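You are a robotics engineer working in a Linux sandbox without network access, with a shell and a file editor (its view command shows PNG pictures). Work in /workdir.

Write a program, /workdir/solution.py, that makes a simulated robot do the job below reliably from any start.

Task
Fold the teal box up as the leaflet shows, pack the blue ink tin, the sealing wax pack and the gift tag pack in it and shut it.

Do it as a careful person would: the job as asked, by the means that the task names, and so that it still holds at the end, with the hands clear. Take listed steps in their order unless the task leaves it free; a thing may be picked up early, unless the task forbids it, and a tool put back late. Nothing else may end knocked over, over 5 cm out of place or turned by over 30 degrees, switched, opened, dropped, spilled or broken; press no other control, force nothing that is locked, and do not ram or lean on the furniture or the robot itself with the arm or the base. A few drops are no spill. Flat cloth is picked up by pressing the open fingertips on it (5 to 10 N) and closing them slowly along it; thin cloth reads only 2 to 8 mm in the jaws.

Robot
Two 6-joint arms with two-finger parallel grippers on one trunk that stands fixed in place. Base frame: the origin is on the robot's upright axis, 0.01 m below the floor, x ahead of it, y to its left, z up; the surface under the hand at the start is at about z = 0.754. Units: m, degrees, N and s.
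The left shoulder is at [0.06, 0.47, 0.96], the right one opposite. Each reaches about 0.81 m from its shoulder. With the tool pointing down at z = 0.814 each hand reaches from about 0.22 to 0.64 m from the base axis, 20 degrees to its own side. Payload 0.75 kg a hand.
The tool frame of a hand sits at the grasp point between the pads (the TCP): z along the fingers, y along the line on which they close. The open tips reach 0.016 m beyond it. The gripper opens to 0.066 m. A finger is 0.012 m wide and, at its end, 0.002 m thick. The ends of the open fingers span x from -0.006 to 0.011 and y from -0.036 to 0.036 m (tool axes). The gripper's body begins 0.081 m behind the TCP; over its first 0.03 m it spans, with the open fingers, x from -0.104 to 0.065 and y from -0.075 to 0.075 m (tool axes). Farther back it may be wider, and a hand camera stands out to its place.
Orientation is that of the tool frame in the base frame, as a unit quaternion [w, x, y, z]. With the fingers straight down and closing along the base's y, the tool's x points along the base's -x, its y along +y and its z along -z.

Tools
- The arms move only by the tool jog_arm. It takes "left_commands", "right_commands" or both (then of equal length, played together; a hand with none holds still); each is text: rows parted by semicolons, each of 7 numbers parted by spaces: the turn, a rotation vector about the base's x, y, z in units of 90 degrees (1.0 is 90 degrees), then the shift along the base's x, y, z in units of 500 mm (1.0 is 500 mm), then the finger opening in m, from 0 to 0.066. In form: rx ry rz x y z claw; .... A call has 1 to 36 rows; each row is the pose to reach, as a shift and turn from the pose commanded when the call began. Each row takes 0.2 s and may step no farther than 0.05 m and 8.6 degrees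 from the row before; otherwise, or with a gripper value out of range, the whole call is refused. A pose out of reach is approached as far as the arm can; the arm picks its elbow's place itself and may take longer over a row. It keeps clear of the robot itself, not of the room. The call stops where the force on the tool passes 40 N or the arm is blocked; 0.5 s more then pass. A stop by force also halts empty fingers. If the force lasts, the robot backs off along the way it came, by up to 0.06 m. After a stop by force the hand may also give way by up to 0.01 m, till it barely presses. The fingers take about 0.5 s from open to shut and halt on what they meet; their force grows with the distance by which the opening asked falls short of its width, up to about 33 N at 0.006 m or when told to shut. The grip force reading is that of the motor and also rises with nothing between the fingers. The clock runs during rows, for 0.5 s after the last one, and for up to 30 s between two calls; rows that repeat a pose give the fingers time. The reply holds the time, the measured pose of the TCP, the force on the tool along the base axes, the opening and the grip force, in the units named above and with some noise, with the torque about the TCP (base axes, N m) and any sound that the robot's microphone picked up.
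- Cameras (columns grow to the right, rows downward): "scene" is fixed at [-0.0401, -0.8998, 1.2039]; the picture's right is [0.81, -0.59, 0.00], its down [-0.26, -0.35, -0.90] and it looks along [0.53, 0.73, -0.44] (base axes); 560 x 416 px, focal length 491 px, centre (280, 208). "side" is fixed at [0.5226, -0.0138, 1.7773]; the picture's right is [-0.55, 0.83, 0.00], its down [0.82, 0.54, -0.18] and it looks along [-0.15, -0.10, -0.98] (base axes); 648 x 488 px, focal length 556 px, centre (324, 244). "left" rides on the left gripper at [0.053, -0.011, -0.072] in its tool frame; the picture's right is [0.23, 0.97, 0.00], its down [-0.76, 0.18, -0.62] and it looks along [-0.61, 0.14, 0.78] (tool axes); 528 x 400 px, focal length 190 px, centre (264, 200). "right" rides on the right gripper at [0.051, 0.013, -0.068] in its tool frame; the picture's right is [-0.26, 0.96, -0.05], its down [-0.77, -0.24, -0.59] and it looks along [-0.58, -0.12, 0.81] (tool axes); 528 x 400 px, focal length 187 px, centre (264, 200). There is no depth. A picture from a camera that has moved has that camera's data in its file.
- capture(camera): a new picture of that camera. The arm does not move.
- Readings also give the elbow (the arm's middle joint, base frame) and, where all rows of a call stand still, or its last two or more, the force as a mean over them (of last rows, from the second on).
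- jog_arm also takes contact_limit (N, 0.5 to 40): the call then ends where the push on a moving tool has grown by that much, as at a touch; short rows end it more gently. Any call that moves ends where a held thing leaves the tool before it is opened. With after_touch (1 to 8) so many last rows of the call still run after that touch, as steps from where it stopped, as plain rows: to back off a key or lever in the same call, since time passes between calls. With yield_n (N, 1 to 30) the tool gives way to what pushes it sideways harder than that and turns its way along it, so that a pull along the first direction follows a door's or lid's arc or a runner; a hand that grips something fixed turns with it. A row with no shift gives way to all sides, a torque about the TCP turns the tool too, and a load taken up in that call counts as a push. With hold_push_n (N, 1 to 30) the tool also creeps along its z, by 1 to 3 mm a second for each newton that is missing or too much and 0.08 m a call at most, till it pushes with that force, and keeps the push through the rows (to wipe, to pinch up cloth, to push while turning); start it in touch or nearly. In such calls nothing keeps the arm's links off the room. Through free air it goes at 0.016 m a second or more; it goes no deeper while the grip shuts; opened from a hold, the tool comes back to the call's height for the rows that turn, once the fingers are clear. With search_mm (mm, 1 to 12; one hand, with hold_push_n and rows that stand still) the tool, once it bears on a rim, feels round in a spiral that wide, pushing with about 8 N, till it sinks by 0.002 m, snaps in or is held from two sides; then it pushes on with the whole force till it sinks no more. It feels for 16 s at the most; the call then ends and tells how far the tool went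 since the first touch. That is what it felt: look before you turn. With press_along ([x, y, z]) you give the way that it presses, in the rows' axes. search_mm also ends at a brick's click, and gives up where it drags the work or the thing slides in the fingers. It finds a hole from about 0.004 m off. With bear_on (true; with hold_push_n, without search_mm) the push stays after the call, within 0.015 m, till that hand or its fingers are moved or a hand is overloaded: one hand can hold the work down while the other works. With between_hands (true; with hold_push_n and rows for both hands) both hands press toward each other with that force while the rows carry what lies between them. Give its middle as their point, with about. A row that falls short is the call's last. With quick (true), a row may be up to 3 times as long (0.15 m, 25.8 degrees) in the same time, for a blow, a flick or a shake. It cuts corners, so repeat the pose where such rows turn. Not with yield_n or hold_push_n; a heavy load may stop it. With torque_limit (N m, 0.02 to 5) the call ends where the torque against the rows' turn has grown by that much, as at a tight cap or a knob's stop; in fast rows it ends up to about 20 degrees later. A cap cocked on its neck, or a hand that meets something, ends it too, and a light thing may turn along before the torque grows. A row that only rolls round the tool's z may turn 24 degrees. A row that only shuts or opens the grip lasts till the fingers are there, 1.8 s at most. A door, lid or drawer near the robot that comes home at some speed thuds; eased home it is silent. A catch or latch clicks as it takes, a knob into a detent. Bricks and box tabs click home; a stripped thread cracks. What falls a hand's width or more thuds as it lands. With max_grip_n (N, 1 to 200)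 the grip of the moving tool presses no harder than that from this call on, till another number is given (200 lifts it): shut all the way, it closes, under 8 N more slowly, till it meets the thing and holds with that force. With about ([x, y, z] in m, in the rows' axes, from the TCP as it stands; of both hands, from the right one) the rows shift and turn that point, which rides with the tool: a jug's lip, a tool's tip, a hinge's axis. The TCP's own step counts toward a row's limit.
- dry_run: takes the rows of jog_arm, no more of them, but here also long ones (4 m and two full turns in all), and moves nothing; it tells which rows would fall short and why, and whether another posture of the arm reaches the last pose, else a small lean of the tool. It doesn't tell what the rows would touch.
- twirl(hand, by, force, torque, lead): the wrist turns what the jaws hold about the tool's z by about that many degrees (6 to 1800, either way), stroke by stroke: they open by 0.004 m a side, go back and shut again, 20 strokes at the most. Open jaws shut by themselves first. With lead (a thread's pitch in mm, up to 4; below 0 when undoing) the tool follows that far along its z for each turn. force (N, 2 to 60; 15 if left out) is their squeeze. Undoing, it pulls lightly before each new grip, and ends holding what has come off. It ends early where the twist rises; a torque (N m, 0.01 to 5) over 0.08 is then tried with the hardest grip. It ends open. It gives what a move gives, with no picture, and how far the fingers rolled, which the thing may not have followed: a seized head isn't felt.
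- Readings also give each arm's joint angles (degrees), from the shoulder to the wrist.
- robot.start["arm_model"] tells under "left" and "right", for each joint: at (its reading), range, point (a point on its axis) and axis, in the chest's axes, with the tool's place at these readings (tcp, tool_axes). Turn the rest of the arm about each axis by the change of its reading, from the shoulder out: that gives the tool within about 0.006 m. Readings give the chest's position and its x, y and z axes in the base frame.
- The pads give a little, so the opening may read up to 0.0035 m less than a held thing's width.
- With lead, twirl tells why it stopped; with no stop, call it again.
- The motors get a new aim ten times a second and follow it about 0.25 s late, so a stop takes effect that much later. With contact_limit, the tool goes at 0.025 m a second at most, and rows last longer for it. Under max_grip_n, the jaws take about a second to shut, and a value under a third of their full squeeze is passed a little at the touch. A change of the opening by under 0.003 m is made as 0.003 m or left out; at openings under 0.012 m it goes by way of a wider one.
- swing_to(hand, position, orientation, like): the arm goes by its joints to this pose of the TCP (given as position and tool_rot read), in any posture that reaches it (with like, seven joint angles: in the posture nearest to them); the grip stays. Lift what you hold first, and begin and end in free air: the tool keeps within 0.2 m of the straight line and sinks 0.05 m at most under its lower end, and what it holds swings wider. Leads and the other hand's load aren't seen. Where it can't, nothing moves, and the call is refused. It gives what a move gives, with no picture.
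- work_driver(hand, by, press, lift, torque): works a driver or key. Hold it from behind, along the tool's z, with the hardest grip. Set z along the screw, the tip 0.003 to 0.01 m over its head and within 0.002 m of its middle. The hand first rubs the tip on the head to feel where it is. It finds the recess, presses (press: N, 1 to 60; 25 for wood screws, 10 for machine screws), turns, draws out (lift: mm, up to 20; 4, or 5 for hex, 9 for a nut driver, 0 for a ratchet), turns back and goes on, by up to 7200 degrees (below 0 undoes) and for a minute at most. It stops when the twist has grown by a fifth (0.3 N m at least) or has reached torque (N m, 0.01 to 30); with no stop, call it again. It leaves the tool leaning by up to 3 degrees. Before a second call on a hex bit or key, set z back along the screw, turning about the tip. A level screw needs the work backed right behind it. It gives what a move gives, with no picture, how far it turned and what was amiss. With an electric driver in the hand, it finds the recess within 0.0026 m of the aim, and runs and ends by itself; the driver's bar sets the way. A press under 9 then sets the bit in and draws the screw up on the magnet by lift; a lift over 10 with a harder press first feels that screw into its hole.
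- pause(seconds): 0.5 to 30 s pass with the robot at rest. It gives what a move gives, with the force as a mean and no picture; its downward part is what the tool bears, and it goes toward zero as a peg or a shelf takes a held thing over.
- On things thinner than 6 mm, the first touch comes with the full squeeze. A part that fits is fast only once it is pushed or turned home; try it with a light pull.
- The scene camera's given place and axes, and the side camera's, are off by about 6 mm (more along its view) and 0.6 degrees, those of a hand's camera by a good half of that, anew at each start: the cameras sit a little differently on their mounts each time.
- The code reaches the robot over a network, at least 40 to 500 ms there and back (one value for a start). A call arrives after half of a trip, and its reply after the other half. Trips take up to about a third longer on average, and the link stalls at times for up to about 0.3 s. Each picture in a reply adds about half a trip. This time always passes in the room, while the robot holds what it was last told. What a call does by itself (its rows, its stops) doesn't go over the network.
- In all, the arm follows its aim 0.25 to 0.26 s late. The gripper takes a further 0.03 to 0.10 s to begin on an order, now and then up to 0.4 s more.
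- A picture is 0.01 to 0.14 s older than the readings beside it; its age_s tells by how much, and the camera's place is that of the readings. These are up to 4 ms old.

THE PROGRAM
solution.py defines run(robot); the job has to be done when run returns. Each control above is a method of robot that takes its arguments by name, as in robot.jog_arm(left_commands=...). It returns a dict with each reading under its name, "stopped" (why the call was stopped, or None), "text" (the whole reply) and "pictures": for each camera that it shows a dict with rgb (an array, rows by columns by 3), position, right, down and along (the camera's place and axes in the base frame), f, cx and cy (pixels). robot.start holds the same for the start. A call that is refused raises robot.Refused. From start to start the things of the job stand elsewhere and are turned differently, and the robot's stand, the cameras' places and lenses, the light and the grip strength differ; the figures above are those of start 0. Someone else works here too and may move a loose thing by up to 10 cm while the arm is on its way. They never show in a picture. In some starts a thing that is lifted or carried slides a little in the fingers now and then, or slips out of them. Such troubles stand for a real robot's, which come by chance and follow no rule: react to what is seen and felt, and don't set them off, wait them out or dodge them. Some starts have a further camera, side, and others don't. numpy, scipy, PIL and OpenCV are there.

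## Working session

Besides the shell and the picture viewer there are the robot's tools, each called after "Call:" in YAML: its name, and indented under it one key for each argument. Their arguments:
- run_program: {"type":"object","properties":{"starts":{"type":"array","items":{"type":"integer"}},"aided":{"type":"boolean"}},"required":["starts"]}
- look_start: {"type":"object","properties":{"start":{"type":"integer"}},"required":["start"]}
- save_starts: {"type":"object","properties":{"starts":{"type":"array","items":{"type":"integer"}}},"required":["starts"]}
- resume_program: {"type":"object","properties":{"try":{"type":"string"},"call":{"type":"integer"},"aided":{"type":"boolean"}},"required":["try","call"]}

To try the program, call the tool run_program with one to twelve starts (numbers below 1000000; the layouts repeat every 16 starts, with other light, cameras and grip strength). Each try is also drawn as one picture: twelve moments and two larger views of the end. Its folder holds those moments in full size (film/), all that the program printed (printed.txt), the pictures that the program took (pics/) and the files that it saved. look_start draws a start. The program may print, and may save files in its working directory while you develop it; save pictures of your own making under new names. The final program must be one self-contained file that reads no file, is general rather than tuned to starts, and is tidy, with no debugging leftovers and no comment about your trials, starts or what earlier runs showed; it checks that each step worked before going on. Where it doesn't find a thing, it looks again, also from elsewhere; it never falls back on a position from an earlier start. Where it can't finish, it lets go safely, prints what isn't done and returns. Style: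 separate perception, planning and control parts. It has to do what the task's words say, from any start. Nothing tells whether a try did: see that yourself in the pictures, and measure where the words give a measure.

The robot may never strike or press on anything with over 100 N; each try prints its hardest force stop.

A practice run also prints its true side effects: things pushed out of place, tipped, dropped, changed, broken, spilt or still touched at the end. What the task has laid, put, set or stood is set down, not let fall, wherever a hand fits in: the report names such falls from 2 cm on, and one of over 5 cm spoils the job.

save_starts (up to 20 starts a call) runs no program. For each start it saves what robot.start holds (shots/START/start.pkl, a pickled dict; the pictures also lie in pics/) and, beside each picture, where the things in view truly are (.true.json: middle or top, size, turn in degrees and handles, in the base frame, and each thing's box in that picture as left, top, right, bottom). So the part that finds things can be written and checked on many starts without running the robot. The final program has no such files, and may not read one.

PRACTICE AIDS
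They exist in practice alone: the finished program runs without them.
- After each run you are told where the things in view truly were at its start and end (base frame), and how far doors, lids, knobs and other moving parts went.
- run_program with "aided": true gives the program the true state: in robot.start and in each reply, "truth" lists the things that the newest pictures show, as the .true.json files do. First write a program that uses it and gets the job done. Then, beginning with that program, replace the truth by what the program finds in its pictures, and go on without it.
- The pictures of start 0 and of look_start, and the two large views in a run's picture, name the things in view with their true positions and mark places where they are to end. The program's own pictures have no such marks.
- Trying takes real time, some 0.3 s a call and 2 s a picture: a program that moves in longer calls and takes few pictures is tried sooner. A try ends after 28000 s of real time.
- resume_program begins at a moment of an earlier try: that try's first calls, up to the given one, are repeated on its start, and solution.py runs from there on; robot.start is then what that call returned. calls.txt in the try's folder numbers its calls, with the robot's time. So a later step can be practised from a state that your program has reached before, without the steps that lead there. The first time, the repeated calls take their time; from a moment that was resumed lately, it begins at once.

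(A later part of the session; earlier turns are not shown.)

View /workdir/tmp/m.png

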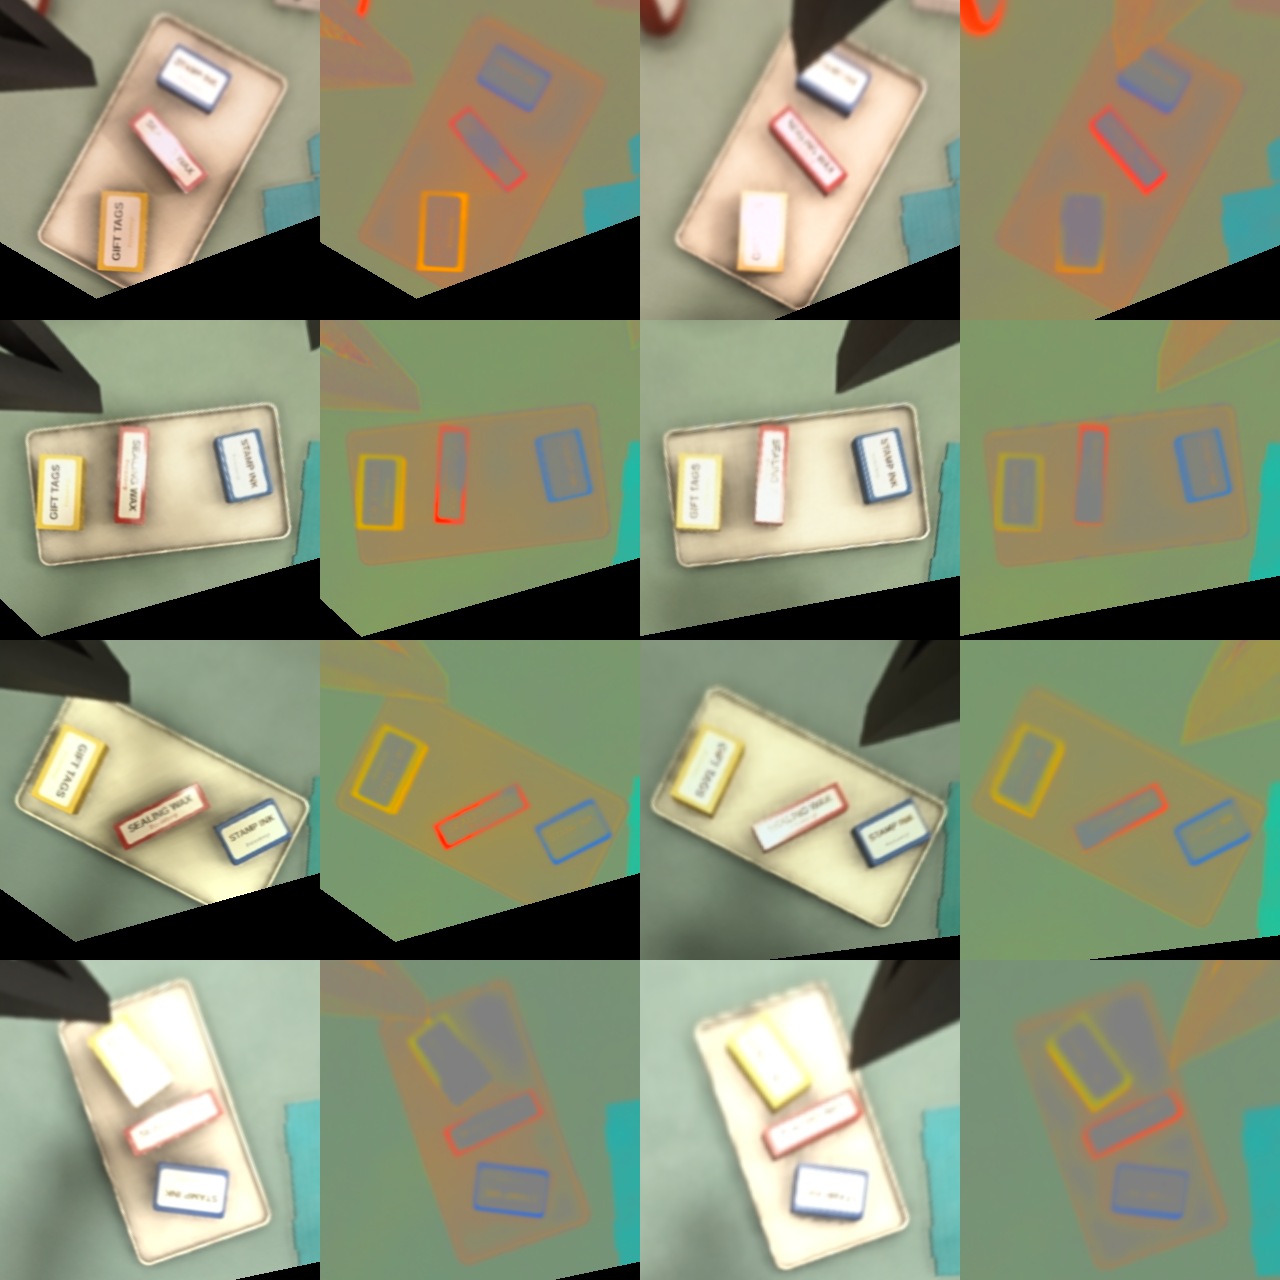

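```bash
cd /workdir && ls && wc -l src/*.py exp/*.py && cat src/a_geometry.py src/b_blank.py src/b_hand.py
```

```text
__pycache__
exp
last
lib.py
mk
mont.py
old
pics
py
runs
shots
show.py
solution.py
src
start0
tmp
  165 src/a_geometry.py
  137 src/b_blank.py
   32 src/b_hand.py
  202 src/c_control.py
  297 src/d_perception.py
   52 src/e_plan.py
   80 exp/dev.py
   46 exp/e1.py
   25 exp/e10.py
   16 exp/e11.py
   46 exp/e12.py
    8 exp/e13.py
   22 exp/e14.py
   14 exp/e15.py
    3 exp/e16.py
   15 exp/e17.py
   13 exp/e18.py
   13 exp/e19.py
   23 exp/e2.py
   25 exp/e20.py
   36 exp/e21.py
   19 exp/e3.py
   10 exp/e4.py
   14 exp/e5.py
   12 exp/e6.py
   16 exp/e7.py
   14 exp/e8.py
   10 exp/e9.py
  132 exp/fl.py
    1 exp/none.py
 1498 total
import itertools
import re

import cv2
import numpy as np
from scipy.spatial.transform import Rotation

# ======================================================================================
# Geometry and kinematics
# ======================================================================================

MM = 0.001
EX, EY, EZ = np.eye(3)


def vec(*values):
    return np.array(values, float)


def unit(v):
    return np.asarray(v, float) / np.linalg.norm(v)


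def rot(rotvec):
    """Rotation matrix of a rotation vector (radians)."""
    return cv2.Rodrigues(np.asarray(rotvec, float))[0]


def rotvec(matrix):
    return Rotation.from_matrix(matrix).as_rotvec()


def turn(axis, degrees):
    return rot(np.asarray(axis, float) * np.radians(degrees))


def pose(rotation=None, position=None):
    """A 4 x 4 rigid transform."""
    t = np.eye(4)
    if rotation is not None:
        t[:3, :3] = rotation
    if position is not None:
        t[:3, 3] = position
    return t


def inverse(t):
    return pose(t[:3, :3].T, -t[:3, :3].T @ t[:3, 3])


def apply(t, points):
    return np.asarray(points, float) @ t[:3, :3].T + t[:3, 3]


def between(a, b, s):
    """The pose at the fraction s of the way from a to b."""
    r = rot(s * rotvec(b[:3, :3] @ a[:3, :3].T)) @ a[:3, :3]
    return pose(r, a[:3, 3] + s * (b[:3, 3] - a[:3, 3]))


def gap(a, b):
    """Distance (m) and angle (degrees) between two poses."""
    return (np.linalg.norm(a[:3, 3] - b[:3, 3]),
            np.degrees(np.linalg.norm(rotvec(b[:3, :3] @ a[:3, :3].T))))


def level_pose(x, y, z, yaw):
    return pose(turn(EZ, yaw), (x, y, z))


def polar(radius, degrees):
    return radius * vec(np.cos(np.radians(degrees)), np.sin(np.radians(degrees)))


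def bearing(v):
    return np.degrees(np.arctan2(v[1], v[0]))


def cut(a, b, step):
    """A line in pieces of at most that length, each as (middle, half of its vector)."""
    count = int(np.linalg.norm(b - a) / step) + 1
    return [(a + (b - a) * (k + 0.5) / count, (b - a) / (2 * count)) for k in range(count)]


class Solid:
    """Convex parts, given by the middles and half vectors of short pieces of their edges."""

    def __init__(self, points, halves, parts):
        self.points, self.halves, self.parts = points, halves, parts

    @staticmethod
    def of(prisms, step):
        """Each prism is a pair of rings of corners."""
        pieces, parts = [], []
        for low, high in prisms:
            edges = [*zip(low, high), *zip(low, np.roll(low, 1, 0)),
                     *zip(high, np.roll(high, 1, 0))]
            new = [piece for a, b in edges for piece in cut(a, b, step)]
            new += [(corner, np.zeros(3)) for corner in (*low, *high)]
            parts.append(len(pieces) + np.arange(len(new)))
            pieces += new
        return Solid(*np.array(pieces).transpose(1, 0, 2), parts)

    def placed(self, t):
        return Solid(apply(t, self.points), self.halves @ t[:3, :3].T, self.parts)

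    def blemishes(self, eye):
        return np.zeros((0, 4, 3))


def block(xs, ys, zs):
    """An upright prism between these limits."""
    ring = [(xs[0], ys[0]), (xs[1], ys[0]), (xs[1], ys[1]), (xs[0], ys[1])]
    return np.array([[(x, y, z) for x, y in ring] for z in zs], float)


class Kinematics:
    """One arm: waist, shoulder, elbow, forearm roll, wrist pitch, wrist roll (radians)."""

    UPPER = vec(0.05955, 0, 0.3)
    FOREARM = 0.3
    HAND = 0.1997
    TOOL_AXES = np.array([[0, 0, 1.0], [0, 1, 0], [-1, 0, 0]])
    JOINTS = [0, 1, 3, 4, 5, 6]

    def __init__(self, model):
        self.shoulder = np.array(model["point"][1]) + vec(0, 0, 0.96)
        mirror = np.sign(model["axis"][0][2])
        self.signs = vec(mirror, 1, 1, mirror, 1, mirror)
        self.low, self.high = np.radians(np.array(model["range"])[self.JOINTS]).T

    def from_reading(self, angles):
        return np.radians(np.array(angles)[self.JOINTS]) * self.signs

    def chain(self, q):
        """Tool pose, and a point on and the direction of each joint's axis."""
        waist = rot(EZ * q[0])
        elbow = self.shoulder + waist @ rot(EY * q[1]) @ self.UPPER
        fore = waist @ rot(EY * (q[1] + q[2] - np.pi / 2)) @ rot(EX * q[3])
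        wrist = elbow + fore[:, 0] * self.FOREARM
        hand = fore @ rot(EY * q[4]) @ rot(EX * q[5])
        tool = pose(hand @ self.TOOL_AXES, wrist + hand[:, 0] * self.HAND)
        points = np.array([self.shoulder, self.shoulder, elbow, wrist, wrist, wrist])
        axes = np.array([EZ, waist[:, 1], waist[:, 1], fore[:, 0], fore[:, 1], hand[:, 0]])
        return tool, points, axes

    def forward(self, q):
        return self.chain(q)[0]

    def inverse(self, tool):
        """Joint angles (elbow up, wrist bent down) and by how much the reach falls short."""
        hand = tool[:3, :3] @ self.TOOL_AXES.T
        w = tool[:3, 3] - hand[:, 0] * self.HAND - self.shoulder
        upper, lean = np.linalg.norm(self.UPPER), np.arctan2(self.UPPER[0], self.UPPER[2])
        far = np.linalg.norm(w)
        d = np.clip(far, 0.05, upper + self.FOREARM - 1e-4)
        bend = np.arccos((d * d - upper ** 2 - self.FOREARM ** 2) / (2 * upper * self.FOREARM))
        rise = np.arctan2(self.FOREARM * np.sin(bend), upper + self.FOREARM * np.cos(bend))
        q0 = np.arctan2(w[1], w[0])
        q1 = np.arctan2(np.hypot(w[0], w[1]), w[2]) - rise - lean
        q2 = bend + lean
        m = (rot(EZ * q0) @ rot(EY * (q1 + q2 - np.pi / 2))).T @ hand
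        q = vec(q0, q1, q2, np.arctan2(m[1, 0], -m[2, 0]), np.arccos(np.clip(m[0, 0], -1, 1)),
                np.arctan2(m[0, 1], m[0, 2]))
        return q, far - d

# ======================================================================================
# The box blank (millimetres). The box frame stands on the table under the floor's middle;
# its y points to the front wall, its x to the far side wall.
# ======================================================================================

CARD = 3.0


class Panel:
    """A rigid piece of the blank: its flat outline and the crease that it hangs on."""

    def __init__(self, parent, crease, heading, depth, outline):
        self.parent, self.depth = parent, depth
        self.outline = np.array(outline, float)
        # x runs from the crease into the flat panel, y along the crease
        self.crease = pose(turn(EZ, heading), vec(*crease, CARD / 2) * MM)
        self.to_crease = inverse(self.crease)

    def folded(self, angle):
        return self.crease @ pose(turn(EY, -angle)) @ self.to_crease


def both_halves(half):
    return half + [(-x, y) for x, y in half[::-1]]


def make_panels():
    panels = {
        "floor": Panel(None, (0, 0), 0, 0, both_halves([(94, -81.6), (94, 81.6)])),
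        "front wall": Panel("floor", (0, 81.6), 90, 52.9, both_halves([(94, 81.6), (94, 134.5)])),
        "wall top": Panel("front wall", (0, 134.5), 90, 6.8,
                          both_halves([(91, 134.5), (91, 141.3)])),
        "inner wall": Panel("wall top", (0, 141.3), 90, 50.5,
                            both_halves([(90.8, 141.3), (87.5, 191.8)])),
        "back wall": Panel("floor", (0, -81.6), -90, 53.6,
                           both_halves([(93.5, -135.2), (93.5, -81.6)])),
        "lid": Panel("back wall", (0, -135.2), -90, 153,
                     both_halves([(89.3, -288.2), (89.3, -135.2)])),
        "lid flap": Panel("lid", (0, -288.2), -90, 43.8, both_halves([(73, -332), (83, -288.2)])),
    }
    ear = np.array([(96.8, 78.3), (145, 78.3), (144, 120), (135, 137.9), (96.8, 137.9)])
    wall = np.array([(94, -78.3), (146.5, -78.3), (146.5, 78.3), (94, 78.3)])
    wing = np.array([(89.3, -280), (133.5, -263), (133.5, -190), (129, -179), (120, -164),
                     (107, -149), (94, -140.5), (89.3, -139)])
    for side, s in (("far", 1), ("near", -1)):
        heading = 90 - 90 * s
        panels[side + " side"] = Panel("floor", (94 * s, 0), heading, 52.5, (wall * (s, 1))[::s])
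        panels[side + " wing"] = Panel("lid", (89.3 * s, -222), heading, 44.2, (wing * (s, 1))[::s])
        for end, e in (("front", 1), ("back", -1)):
            panels[f"{side} {end} ear"] = Panel(side + " side", (121 * s, 78.3 * e), 90 * e, 59.6,
                                                (ear * (s, e))[::s * e])
    return panels


PANELS = make_panels()
NAMES = list(PANELS)
TAB = np.array([(35, 191.8), (68, 191.8), (65, 194.8), (38, 194.8)])
SLOT = np.array([(33.7, 72.6), (69.2, 72.6), (69.2, 77), (33.7, 77)])


class Sheet:
    """The flat blank as points along its edges, and as a map of the panels (1 px = 1 mm)."""

    ORIGIN = vec(160, 340)

    def __init__(self):
        pieces = [(k, panel.outline) for k, panel in enumerate(PANELS.values())]
        pieces += [(NAMES.index("inner wall"), (TAB * (s, 1))[::s]) for s in (1, -1)]
        self.map = np.full((550, 320), 255, np.uint8)
        for k, outline in pieces:
            cv2.fillConvexPoly(self.map, np.int32(np.round(outline + self.ORIGIN)), k)
        rows = [(piece, k, *middle, *half) for piece, (k, outline) in enumerate(pieces)
                for a, b in zip(outline, np.roll(outline, -1, 0)) for middle, half in cut(a, b, 7)]
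        rows = np.array(rows * 2)
        count = len(rows) // 2
        self.parts = [np.flatnonzero(rows[:, 0] == piece) for piece in range(len(pieces))]
        self.panel = rows[:, 1].astype(int)
        self.points = np.c_[rows[:, 2:4], np.repeat([0, CARD], count)] * MM
        self.halves = np.c_[rows[:, 4:6], np.zeros(2 * count)] * MM
        outward = np.cross(self.halves, EZ)
        self.outward = outward / np.linalg.norm(outward, axis=1, keepdims=True)
        self.lower_cut = np.flatnonzero(self.at(self.points + 2 * MM * self.outward)[:count] == 255)
        self.upper_cut = self.lower_cut + count

    def at(self, points):
        """Which panel lies at these flat coordinates (m)."""
        cell = np.clip(np.round(points[..., :2] / MM + self.ORIGIN), 0, (319, 549)).astype(int)
        return self.map[cell[..., 1], cell[..., 0]]


SHEET = Sheet()


class Box(Solid):
    """Where the blank is, and how far each crease is folded (degrees)."""

    def __init__(self, frame, angles=None):
        self.frame = frame
        self.angles = {**dict.fromkeys(NAMES[1:], 0.0), **(angles or {})}
        self.place = {"floor": frame}     # takes a panel's flat coordinates to the base frame
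        for name, angle in self.angles.items():
            self.place[name] = self.place[PANELS[name].parent] @ PANELS[name].folded(angle)
        self.places = np.array(list(self.place.values()))
        super().__init__(self.turned(SHEET.points) + self.places[SHEET.panel, :3, 3],
                         self.turned(SHEET.halves), SHEET.parts)

    def turned(self, vectors):
        return np.einsum("nij,nj->ni", self.places[SHEET.panel, :3, :3], vectors)

    def folded(self, angles):
        return Box(self.frame, {**self.angles, **angles})

    def moved(self, frame):
        return Box(frame, self.angles)

    def crease(self, name):
        """The frame of a panel's crease, fixed to the panel's parent."""
        return self.place[PANELS[name].parent] @ PANELS[name].crease

    def hides(self, points, eye):
        """Whether card lies between each of these points and the eye."""
        local = (np.vstack([points, eye]) - self.places[:, None, :3, 3]) @ self.places[:, :3, :3]
        start, ray = local[:, :-1], local[:, -1:] - local[:, :-1]
        way = (CARD / 2 * MM - start[..., 2]) / (ray[..., 2] + 1e-9)
        met = SHEET.at(start + way[..., None] * ray) == np.arange(len(NAMES))[:, None]
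        return (met & (way > 0.02) & (way < 1)).any(0)

    def blemishes(self, eye):
        """The cut edges and slots in sight from there, as quadrangles: they are not teal."""
        low, high = self.points[SHEET.lower_cut], self.points[SHEET.upper_cut]
        half = self.halves[SHEET.lower_cut]
        facing = (self.turned(SHEET.outward)[SHEET.lower_cut] * (eye - low)).sum(1) > 0
        quads = np.stack([low - half, low + half, high + half, high - half], 1)[facing]
        slots = [apply(self.frame, np.c_[SLOT * (s, 1), [CARD] * 4] * MM) for s in (1, -1)]
        quads = np.vstack([quads, slots])
        return quads[~self.hides(quads.mean(1), eye)]


# ======================================================================================
# The shape of a hand, in the tool frame
# ======================================================================================

OPEN = 0.066
TIP = pose(None, vec(3.6, 0, 16) * MM)     # the middle between the fingertips
FINGER_END = np.array([[(-1.3, 0.1, 16), (8.7, 0.2, 16), (8.4, 2, 16), (-1.3, 2, 16)],
                       [(-15.4, 4, -24), (19.5, 3.3, -24), (16.6, 19.3, -24), (-15, 19, -24)]]) * MM
FINGER_MIDDLE = np.array([FINGER_END[1], block((-28, 28), (4, 24), (-40, -40))[0] * MM])
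FINGER_ROOT = block((-28, 28), (4, 24), (-72, -40)) * MM
HAND_BODY = Solid.of([block(*limits) * MM for limits in (
    ((-18, 18), (-73, 73), (-98, -72)),        # rail
    ((18, 62), (-24, 24), (-100, -68)),        # camera
    ((-110, -38), (-25, 25), (-140, -95)),     # bracket
    ((-38, 38), (-38, 38), (-235, -95)))], 0.02)


class Fingers:
    """Both fingers, or parts of them, at any opening."""

    def __init__(self, prisms, step):
        self.shut = Solid.of([prism * (1, side, 1) for side in (1, -1) for prism in prisms], step)

    def at(self, width):
        shift = np.sign(self.shut.points) * EY * width / 2
        return Solid(self.shut.points + shift, self.shut.halves, self.shut.parts)


FINGERS = Fingers([FINGER_END, FINGER_MIDDLE, FINGER_ROOT], 0.015)
FINGER_ENDS = Fingers([FINGER_END], 0.002)
```

```bash
cd /workdir && cat src/c_control.py src/e_plan.py
```

```text
# ======================================================================================
# Control
# ======================================================================================



class Unfinished(Exception):
    """A step of the job could not be done."""


class Mark:
    """A waypoint: pose of the fingertips, opening, and the force that they are to exert."""

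    def __init__(self, tip, width, push=(0, 0, 0)):
        self.tip, self.width, self.push = tip, width, np.asarray(push, float)

    def toward(self, other, s):
        return Mark(between(self.tip, other.tip, s), self.width + s * (other.width - self.width),
                    self.push + s * (other.push - self.push))


class Arm:
    """What is known of one arm: its calibration, its readings and its last command.

    All poses that come in or go out are true poses of the fingertips' middle.
    """

    SAG = np.radians(vec(0, 0, 0.85, 0, 0, 0))     # bending per metre of the hand's lever
    STIFFNESS = vec(175, 245, 250, 60, 100, 20)    # N m per radian

    def __init__(self, name, start):
        self.name = name
        self.kin = Kinematics(start["arm_model"][name])
        self.calibration = np.zeros(11)    # joint offsets, shift and tilt of the base
        self.sense = np.zeros(6)           # which way each joint last moved, -1 to 1
        self.trim = np.zeros((2, 6))       # learnt part of the lag: its mean and its friction
        self.read(start)
        self.command = self.tool
        self.goal, self.goal_q = Mark(self.tip, OPEN), self.q

    def read(self, reply):
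        w, x, y, z = reply[self.name + "_tool_rot"]
        self.tool = pose(Rotation.from_quat([x, y, z, w]).as_matrix(),
                         reply[self.name + "_position"])
        self.q = self.kin.inverse(self.tool)[0]
        self.opening = reply[self.name + "_width"]
        self.squeeze = reply[self.name + "_grasp_force"]
        self.force = np.array(reply[self.name + "_contact_force"])

    def levers(self, q):
        """The lever of the hand's weight about each joint."""
        tool, points, axes = self.kin.chain(q)
        arm = apply(tool, vec(0, 0, -0.1)) - points
        return axes[:, 1] * arm[:, 0] - axes[:, 0] * arm[:, 1]

    def base(self, calibration):
        r = rot(np.append(calibration[9:11], 0))
        return pose(r, self.kin.shoulder - r @ self.kin.shoulder + calibration[6:9])

    def true_tool(self, q, calibration=None):
        c = self.calibration if calibration is None else calibration
        return self.base(c) @ self.kin.forward(q + c[:6] + self.SAG * self.levers(q))

    def joints_for(self, tip):
        """The motor angles that put the fingertips there, and the reach that is missing."""
        q, short = self.kin.inverse(inverse(self.base(self.calibration)) @ tip @ inverse(TIP))
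        return q - self.calibration[:6] - self.SAG * self.levers(q), short

    @property
    def tip(self):
        return self.true_tool(self.q) @ TIP

    def lag(self, q):
        """Where the soft joints rest against their aim: (mean, half width of the dead band)."""
        g = self.levers(q)
        shoulder, elbow = 4.95 * g[1] - 2.05 * g[2] - g[4], 2.0 * g[2] - 0.5 * g[4]
        mean = vec(0, 0.05 + 0.61 * shoulder, elbow, 5 * g[3], 4 * g[4], 0)
        friction = vec(0.28, 0.05 + 0.39 * shoulder, 0.15 + 0.65 * elbow, 0.15, 0.12, 0.35)
        return np.radians(mean) + self.trim[0], np.radians(friction) + self.trim[1]

    def loaded_joints(self, mark):
        """The motor angles for a waypoint, with the joints wound up to give its push."""
        q = self.joints_for(mark.tip)[0]
        tool, points, axes = self.kin.chain(q)
        torque = (np.cross(apply(tool, TIP[:3, 3]) - points, mark.push) * axes).sum(1)
        return q + torque / self.STIFFNESS

    def aim(self, mark):
        """The pose to command so that the fingertips come to rest at the waypoint."""
        q = self.loaded_joints(mark)
        self.sense = np.clip(self.sense + (q - self.goal_q) / np.radians(0.08), -1, 1)
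        self.goal, self.goal_q = mark, q
        mean, friction = self.lag(q)
        return self.kin.forward(q - mean + self.sense * friction)

    def learn(self, rate):
        """Adapt the lag to where a move through free air came to rest."""
        miss = np.clip(self.q - self.goal_q, -0.01, 0.01) * (np.abs(self.sense) > 0.9)
        self.trim += 0.5 * rate * np.array([miss, -self.sense * miss])


class Hands:
    """Moves both arms along paths of fingertip poses."""

    FAST, WORK, SLOW = (0.030, 7.0), (0.008, 4.0), (0.004, 2.5)     # m and degrees per row
    MAX_ROWS = 36

    def __init__(self, robot):
        self.robot = robot
        self.left, self.right = Arm("left", robot.start), Arm("right", robot.start)
        self.arms = (self.left, self.right)
        self.heard = ""

    def other(self, arm):
        return self.right if arm is self.left else self.left

    def take(self, reply):
        for arm in self.arms:
            arm.read(reply)
        self.heard += reply["text"]
        return reply

    def wait(self, seconds):
        self.take(self.robot.pause(seconds=seconds))

    def swing(self, arm, tip):
        self.set_command(arm, arm.aim(Mark(tip, arm.goal.width)))

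    def set_command(self, arm, command):
        """Go by the joints; afterwards the commanded pose is known exactly."""
        x, y, z, w = Rotation.from_matrix(command[:3, :3]).as_quat().tolist()
        self.take(self.robot.swing_to(hand=arm.name, position=command[:3, 3].tolist(),
                                      orientation=[w, x, y, z]))
        arm.command = command

    def play(self, steps, **options):
        """Send {arm: [waypoint, ...]}, about a row each. True if it ran to its end."""
        queue = [[(arm.aim(mark), mark.width) for arm, mark in zip(steps, step)]
                 for step in zip(*steps.values())]
        while queue:
            queue = self.subdivided([arm.command for arm in steps], queue)
            batch = queue[:self.MAX_ROWS]
            text = {arm.name + "_commands": "; ".join(self.row(arm, *r[i]) for r in batch)
                    for i, arm in enumerate(steps)}
            reply = self.take(self.robot.jog_arm(**text, **options))
            for arm, (command, _) in zip(steps, batch[-1]):
                arm.command = command
            if not reply["stopped"] and "out of reach" not in reply["text"]:
                queue = queue[len(batch):]
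            elif "left the tool" in (reply["stopped"] or ""):
                row = re.search(r"stopped in row (\d+)", reply["text"])
                done = int(row.group(1)) if row else len(batch)
                for arm, (command, _) in zip(steps, batch[done - 1]):
                    self.set_command(arm, command)
                queue = queue[done:]
            else:
                for arm in steps:
                    arm.goal_q, arm.sense = arm.q, np.zeros(6)
                    self.swing(arm, pose(None, 0.004 * EZ) @ arm.tip)
                return False
        return True

    @staticmethod
    def subdivided(commands, queue):
        """The same rows, with more between those that step too far."""
        rows = []
        for row in queue:
            gaps = [gap(last, aim) for last, (aim, _) in zip(commands, row)]
            parts = int(max(max(d / 0.048, a / 8.3) for d, a in gaps)) + 1
            rows += [[(between(last, aim, (k + 1) / parts), width)
                      for last, (aim, width) in zip(commands, row)] for k in range(parts)]
            commands = [aim for aim, _ in row]
        return rows

    @staticmethod
    def row(arm, command, width):
        turned = rotvec(command[:3, :3] @ arm.command[:3, :3].T) / (np.pi / 2)
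        shifted = (command[:3, 3] - arm.command[:3, 3]) / 0.5
        return " ".join("%.6f" % v for v in (*turned, *shifted, np.clip(width, 0, OPEN)))

    def together(self, paths, speed=WORK, **options):
        """Follow {arm: [waypoint, ...]}; the arms pass their waypoints together."""
        steps = {arm: [] for arm in paths}
        last = [arm.goal for arm in paths]
        for marks in zip(*paths.values()):
            count = max(self.row_count(a, b, speed) for a, b in zip(last, marks))
            for arm, a, b in zip(paths, last, marks):
                steps[arm] += [a.toward(b, (k + 1) / count) for k in range(count)]
            last = marks
        return self.play(steps, **options)

    @staticmethod
    def row_count(a, b, speed):
        distance, angle = gap(a.tip, b.tip)
        distance = max(distance, abs(a.width - b.width) / 1.5,
                       np.linalg.norm(a.push - b.push) * MM)
        return int(max(distance / speed[0], angle / speed[1])) + 1

    def move(self, arm, *path, speed=WORK, **options):
        return self.together({arm: path}, speed, **options)

# ======================================================================================
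# Planning
# ======================================================================================

DOWN = np.diag([-1.0, 1, -1])      # fingers down, closing along y


class Fold:
    """One hand's strokes at a crease whose parent panel lies on the table.

    The inner fingertip pins the parent, `inset` mm from the crease. The hand tilts inward about
    it, and the outer finger carries the panel round.
    """

    PRESS = 20.0
    MAX_TILT = 48.0

    def __init__(self, box, name, along=0.0, flipped=False):
        self.frame = box.crease(name) @ pose(None, vec(0, along, 0) * MM)
        self.depth, self.angle = PANELS[name].depth, box.angles[name]
        self.roll = turn(EZ, 180 * flipped)

    def mark(self, inset, tilt, width, press=PRESS, lift=0.0, squeeze=0.0):
        axes = turn(EY, -tilt) @ turn(EZ, 90) @ DOWN
        height = CARD / 2 + lift + 2 * np.sin(np.radians(max(tilt, 0)))
        middle = vec(-inset, 0, height) - axes[:, 1] * width / 2
        return Mark(self.frame @ pose(axes @ self.roll, middle * MM), (width - squeeze) * MM,
                    -press * EZ)

    def outer_face(self, inset, angle, radius):
        """A point of the panel's outer face, as seen from the inner fingertip."""
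        return polar(radius, angle) + polar(CARD / 2, angle - 90) + vec(inset, -CARD / 2)

    def carry_edge(self, inset, last, tilt=0.0):
        """(tilt, width) pairs that keep the panel's edge on one spot of the outer finger."""
        spot = self.outer_face(inset, self.angle, self.depth) @ polar(1, tilt + 90)
        for angle in np.linspace(self.angle, last, int((last - self.angle) / 7) + 2):
            edge = self.outer_face(inset, angle, self.depth)
            tilt = bearing(edge) - np.degrees(np.arcsin(min(1, spot / np.linalg.norm(edge))))
            tilt = min(tilt, self.MAX_TILT)
            yield tilt, edge @ polar(1, tilt) - 0.09 * edge @ polar(1, tilt + 90)

    def carry_face(self, inset, last):
        """(tilt, width) pairs that keep the outer fingertip on one spot of the panel's face."""
        for angle in np.linspace(85, last, 8):
            spot = self.outer_face(inset, angle, 0.63 * self.depth) - vec(0, 1)
            yield bearing(spot), np.linalg.norm(spot)

    def span(self, inset):
        return self.outer_face(inset, self.angle, self.depth)[0]
```

```bash
cd /workdir && cat src/d_perception.py
```

```text
# ======================================================================================
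# Perception
# ======================================================================================

def camera_pose(picture):
    axes = np.array([picture["right"], picture["down"], picture["along"]]).T
    return pose(Rotation.from_matrix(axes).as_matrix(), picture["position"])


def sample(image, pixels):
    """Values at an (n, m, 2) array of pixel positions; NaN outside the picture."""
    return cv2.remap(image, pixels.astype(np.float32), None, cv2.INTER_LINEAR,
                     borderValue=(np.nan,) * 3)


class View:
    """A picture and the place that it was taken from."""

    NEAR = 0.015

    def __init__(self, picture):
        self.rgb = cv2.GaussianBlur(picture["rgb"].astype(np.float32), (0, 0), 0.7) + 4
        self.hue = self.rgb / self.rgb.sum(2, keepdims=True)
        self.teal = 1 - 3 * self.hue[..., 0]
        self.focal, self.centre = picture["f"], vec(picture["cx"], picture["cy"]) - 0.5
        self.pose = camera_pose(picture)
        self.hidden = np.zeros(self.teal.shape, bool)
        self.field = None      # 1 on the thing sought, -1 or less beside it, NaN where hidden

    def hide(self, solid):
        self.hidden |= cv2.dilate(self.paint(solid), np.ones((11, 11), np.uint8)) > 0

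    def seek(self, image, beside, on):
        """Look for a thing by its value in this image, and by that of its background."""
        field = np.clip(2 * (image - beside) / (on - beside) - 1, -2, 1)
        self.field = np.where(self.hidden, np.nan, field).astype(np.float32)

    def project(self, points):
        local = (points - self.pose[:3, 3]) @ self.pose[:3, :3]
        return self.centre + self.focal * local[..., :2] / np.maximum(local[..., 2:], 1e-3)

    def ahead(self, points):
        return (points - self.pose[:3, 3]) @ self.pose[:3, 2] > self.NEAR

    def on_level(self, pixels, z):
        """Where the rays through these pixels meet that height."""
        rays = np.c_[(pixels - self.centre) / self.focal, np.ones(len(pixels))]
        rays = rays @ self.pose[:3, :3].T
        return self.pose[:3, 3] + rays * (z - self.pose[2, 3]) / np.minimum(rays[:, 2:], -1e-3)

    def paint(self, solid, scale=1):
        """The pixels where the solid would show its colour."""
        def corners(points):
            return np.int32(((self.project(points) + 0.5) * scale - 0.5) * 8)
        mask = np.zeros(np.multiply(self.teal.shape, scale), np.uint8)
        pixels, ahead = corners(solid.points), self.ahead(solid.points)
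        for part in solid.parts:
            if ahead[part].sum() > 2:
                cv2.fillConvexPoly(mask, cv2.convexHull(pixels[part[ahead[part]]]), 1, shift=3)
        quads = solid.blemishes(self.pose[:3, 3])
        for quad in corners(quads[self.ahead(quads).all(1)]):
            cv2.fillConvexPoly(mask, quad, 0, shift=3)
        return mask

    def overlap(self, solid):
        return np.nansum(self.field[self.paint(solid) > 0])

    def outline(self, solid):
        """The solid's points that lie on an edge in the picture, and the outward normals there."""
        pixels = self.project(solid.points)
        along = self.project(solid.points + solid.halves) - pixels
        normals = along[:, ::-1] * (1, -1) / (np.linalg.norm(along, axis=1, keepdims=True) + 1e-9)
        probes = (np.array([pixels - 0.7 * normals, pixels + 0.7 * normals]) + 0.5) * 3 - 0.5
        inner, outer = cv2.remap(self.paint(solid, 3), probes.astype(np.float32), None,
                                 cv2.INTER_NEAREST, borderMode=cv2.BORDER_REPLICATE).astype(int)
        seen = np.isfinite(sample(self.field, pixels[None])[0]) & self.ahead(solid.points)
        index = np.flatnonzero((inner != outer) & seen)
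        return index, pixels[index], (normals * (inner - outer)[:, None])[index]

    def match(self, solid, reach):
        """Search along the normals: point numbers, edge pixels, normals, and which were found."""
        index, pixels, normals = self.outline(solid)
        if not len(index):
            return index, pixels, normals, np.zeros(0, bool)
        steps = np.arange(-reach - 2, reach + 2.1, 0.5)
        values = sample(self.field, pixels[:, None] + normals[:, None] * steps[:, None])
        drop, steps = np.nan_to_num(values[:, :-4] - values[:, 4:], nan=-1), steps[2:-2]
        before, here, after = drop[:, :-2], drop[:, 1:-1], drop[:, 2:]
        peaks = np.where((here >= before) & (here > after) & (np.minimum(before, after) > 0),
                         np.minimum(here, 1), 0)
        best = np.arange(len(index)), np.argmax(peaks / (1 + (steps[1:-1] / reach) ** 2), 1)
        a, b, c = before[best], here[best], after[best]
        offsets = steps[1:-1][best[1]] + 0.25 * (a - c) / np.minimum(a - 2 * b + c, -1e-6)
        return index, pixels + normals * offsets[:, None], normals, peaks[best] > 0.4


def fit_edges(views, model, spread, reaches):
    """The parameters that lay a model's edges on those in the pictures.

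    model(x) returns the solid, and may set the views' poses. spread is how far each parameter is
    likely to be from zero. Also returns, for each view, the share of the edges that were met.
    """
    x = np.zeros(len(spread))
    for reach in reaches:
        solid = model(x)
        matches = [view.match(solid, reach) for view in views]
        found = np.concatenate([match[3] for match in matches])
        miss = edge_misses(views, solid, matches)
        slopes = np.array([edge_misses(views, model(x + 0.01 * step), matches) - miss
                           for step in np.diag(spread)]) / 0.01
        change = np.zeros(len(x))
        for _ in range(10):
            weighted = slopes * 0.1 * found / ((reach / 5) ** 2 + (miss + change @ slopes) ** 2)
            change = -np.linalg.solve(weighted @ slopes.T + np.eye(len(x)),
                                      weighted @ miss + x / spread)
        x = x + change * spread
    met = found & (np.abs(edge_misses(views, model(x), matches)) < 1.5)
    ends = np.cumsum([len(match[0]) for match in matches])[:-1]
    return x, np.array([part.sum() / (len(part) + 5) for part in np.split(met, ends)])


def edge_misses(views, solid, matches):
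    return np.concatenate([((view.project(solid.points[index]) - pixels) * normals).sum(1)
                           for view, (index, pixels, normals, _) in zip(views, matches)])


def climb(score, steps, halvings):
    """The parameters with the best score near zero, by ever finer steps in each."""
    x, best = np.zeros(len(steps)), score(np.zeros(len(steps)))
    for k in range(halvings + 1):
        moves = np.vstack([np.diag(steps), -np.diag(steps)]) / 2 ** k
        for _ in range(12):
            last = best
            for move in moves:
                value = score(x + move)
                if value > best:
                    x, best = x + move, value
            if best == last:
                break
    return x


class Grid:
    """The table as a picture from above: rows along x, columns along y."""

    STEP, CORNER, SHAPE = 0.004, vec(0.05, -0.8), (200, 375)

    @classmethod
    def points(cls, z):
        xy = np.indices(cls.SHAPE).transpose(1, 2, 0) * cls.STEP + cls.CORNER
        return np.dstack([xy, np.full(cls.SHAPE, z)])

    @classmethod
    def of(cls, view, image, z):
        points = cls.points(z)
        image = image.copy()
        image[view.hidden] = np.nan
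        return sample(image, np.where(view.ahead(points)[..., None], view.project(points), -9))

    @classmethod
    def cells(cls, points):
        cell = np.round((points[..., :2] - cls.CORNER) / cls.STEP).astype(int)
        return tuple(np.moveaxis(np.clip(cell, 0, np.subtract(cls.SHAPE, 1)), -1, 0))

    @classmethod
    def footprint(cls, solid):
        mask = np.zeros(cls.SHAPE, np.uint8)
        cells = np.int32(cls.cells(solid.points)).T[:, ::-1]
        for part in solid.parts:
            cv2.fillConvexPoly(mask, cv2.convexHull(cells[part]), 1)
        return mask


def spot_blank(views, z):
    """The flat blank's rough place on the whole table, or None."""
    maps = [np.clip((Grid.of(view, view.teal, z) - 0.15) / 0.08, -1, 1) for view in views]
    evidence = np.clip(np.nansum(maps, 0), -1, 1).astype(np.float32)
    points, best, frame = Grid.points(z), 0.25, None
    for yaw in range(-180, 180, 3):
        shape = Grid.footprint(Box(level_pose(*points[95, 95], yaw)))[:191, :191]
        fit = cv2.filter2D(evidence, -1, shape / np.float32(shape.sum()),
                           borderType=cv2.BORDER_CONSTANT)
        if fit.max() > best:
            best, frame = fit.max(), level_pose(*points.reshape(-1, 3)[fit.argmax()], yaw)
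    return None if frame is None else Box(frame)


class Eye:
    """The camera on one hand."""

    SPREAD = np.r_[np.radians([2] * 6), [0.005] * 3, [0.006] * 2, [0.006] * 3]

    def __init__(self, arm, picture):
        self.arm = arm
        self.given = inverse(arm.tool) @ camera_pose(picture)
        self.shift, self.twist = np.zeros(3), np.zeros(3)     # by which the given mount is off
        self.table, self.card = 0.0, 0.3                      # their tealness in this camera

    def mount(self):
        return TIP @ pose(rot(self.twist)) @ pose(None, self.shift - TIP[:3, 3]) @ self.given

    def view(self, picture):
        view = View(picture)
        view.eye, view.opening = self, self.arm.opening
        view.q = self.arm.kin.inverse(view.pose @ inverse(self.given))[0]
        return self.prepare(view)

    def prepare(self, view):
        view.pose, view.hidden = self.mount(), np.zeros_like(view.hidden)
        view.hide(FINGERS.at(view.opening))
        view.seek(view.teal, self.table, self.card)
        self.locate(view)
        return view

    def locate(self, view):
        view.pose = self.arm.true_tool(view.q) @ self.mount()

    def find_fingers(self, views):
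        """Correct the mount by where the open fingers stand in the pictures."""
        view, fingers = views[0], FINGER_ENDS.at(views[0].opening)
        light = np.percentile([v.rgb.mean(2) for v in views], 70, axis=0)
        view.pose = self.given
        on = view.paint(fingers) > 0
        ends = fingers.points[fingers.points[:, 2] > -0.008]
        near = view.paint(Solid(ends, None, [np.arange(len(ends))]))
        view.hidden = cv2.dilate(near, np.ones((31, 31), np.uint8)) == 0
        view.seek(light, np.percentile(light[~on & ~view.hidden], 40), np.median(light[on]))

        def model(x):
            return fingers.placed(pose(None, -x))
        self.shift = fit_edges([view], model, vec(5, 5, 5) * MM, (10, 6, 4, 2, 2))[0]

    def learn_colours(self, views, box):
        kernel, card, table = np.ones((9, 9), np.uint8), [], []
        for view in views:
            mask = view.paint(box)
            rim = cv2.dilate(mask, kernel, iterations=2) > cv2.dilate(mask, kernel)
            card += [view.teal[(cv2.erode(mask, kernel) > 0) & ~view.hidden]]
            table += [view.teal[rim & ~view.hidden]]
        self.card, self.table = np.median(np.concatenate(card)), np.median(np.concatenate(table))


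def calibrate(eyes, views, rough):
    """Fit both arms' errors and the flat blank's place to pictures of it from many postures."""
    def model(x):
        for eye, errors in zip(eyes, x[4:].reshape(len(eyes), -1)):
            eye.arm.calibration, eye.twist = errors[:11], errors[11:]
        for view in views:
            view.eye.locate(view)
        return rough.moved(rough.frame @ level_pose(*x[:4]))

    for eye in eyes:
        eye.find_fingers([view for view in views if view.eye is eye])
    for view in views:
        view.eye.prepare(view)
    rough = slide_to_fit(views[::3], rough)
    for eye in eyes:
        eye.learn_colours([view for view in views if view.eye is eye], rough)
    for view in views:
        view.eye.prepare(view)
    spread = np.r_[0.03, 0.03, 0.01, 5, np.tile(Eye.SPREAD, len(eyes))]
    x, met = fit_edges(views, model, spread, (30, 22, 15, 10, 6, 3, 2, 2))
    box = model(x)
    for eye in eyes:
        eye.learn_colours([view for view in views if view.eye is eye], box)
    return box, met


def slide_to_fit(views, box):
    def moved(x):
        return box.moved(box.frame @ level_pose(x[0], x[1], 0, x[2]))
    return moved(climb(lambda x: overlap(views, moved(x)), (0.016, 0.016, 6), 3))


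def overlap(views, solid):
    return sum(view.overlap(solid) for view in views)


def track(views, box, unsure):
    """The box as these pictures show it, and the share of its edges that were met.

    unsure gives, for the creases that may have changed much, the range to search.
    """
    for _ in range(2 if unsure else 1):
        box = slide_to_fit(views, box)
        for name, (low, high) in unsure.items():
            box = max((box.folded({name: angle}) for angle in np.arange(low, high + 1, 3)),
                      key=lambda candidate: overlap(views, candidate))
    names = [name for name, angle in box.angles.items() if angle or name in unsure]

    def model(x):
        angles = {name: box.angles[name] + change for name, change in zip(names, x[3:])}
        return Box(box.frame @ level_pose(x[0], x[1], 0, x[2]), angles)
    x, met = fit_edges(views, model, np.r_[0.01, 0.01, 3, [3] * len(names)], (8, 5, 3, 2))
    return model(x), met.mean()
```

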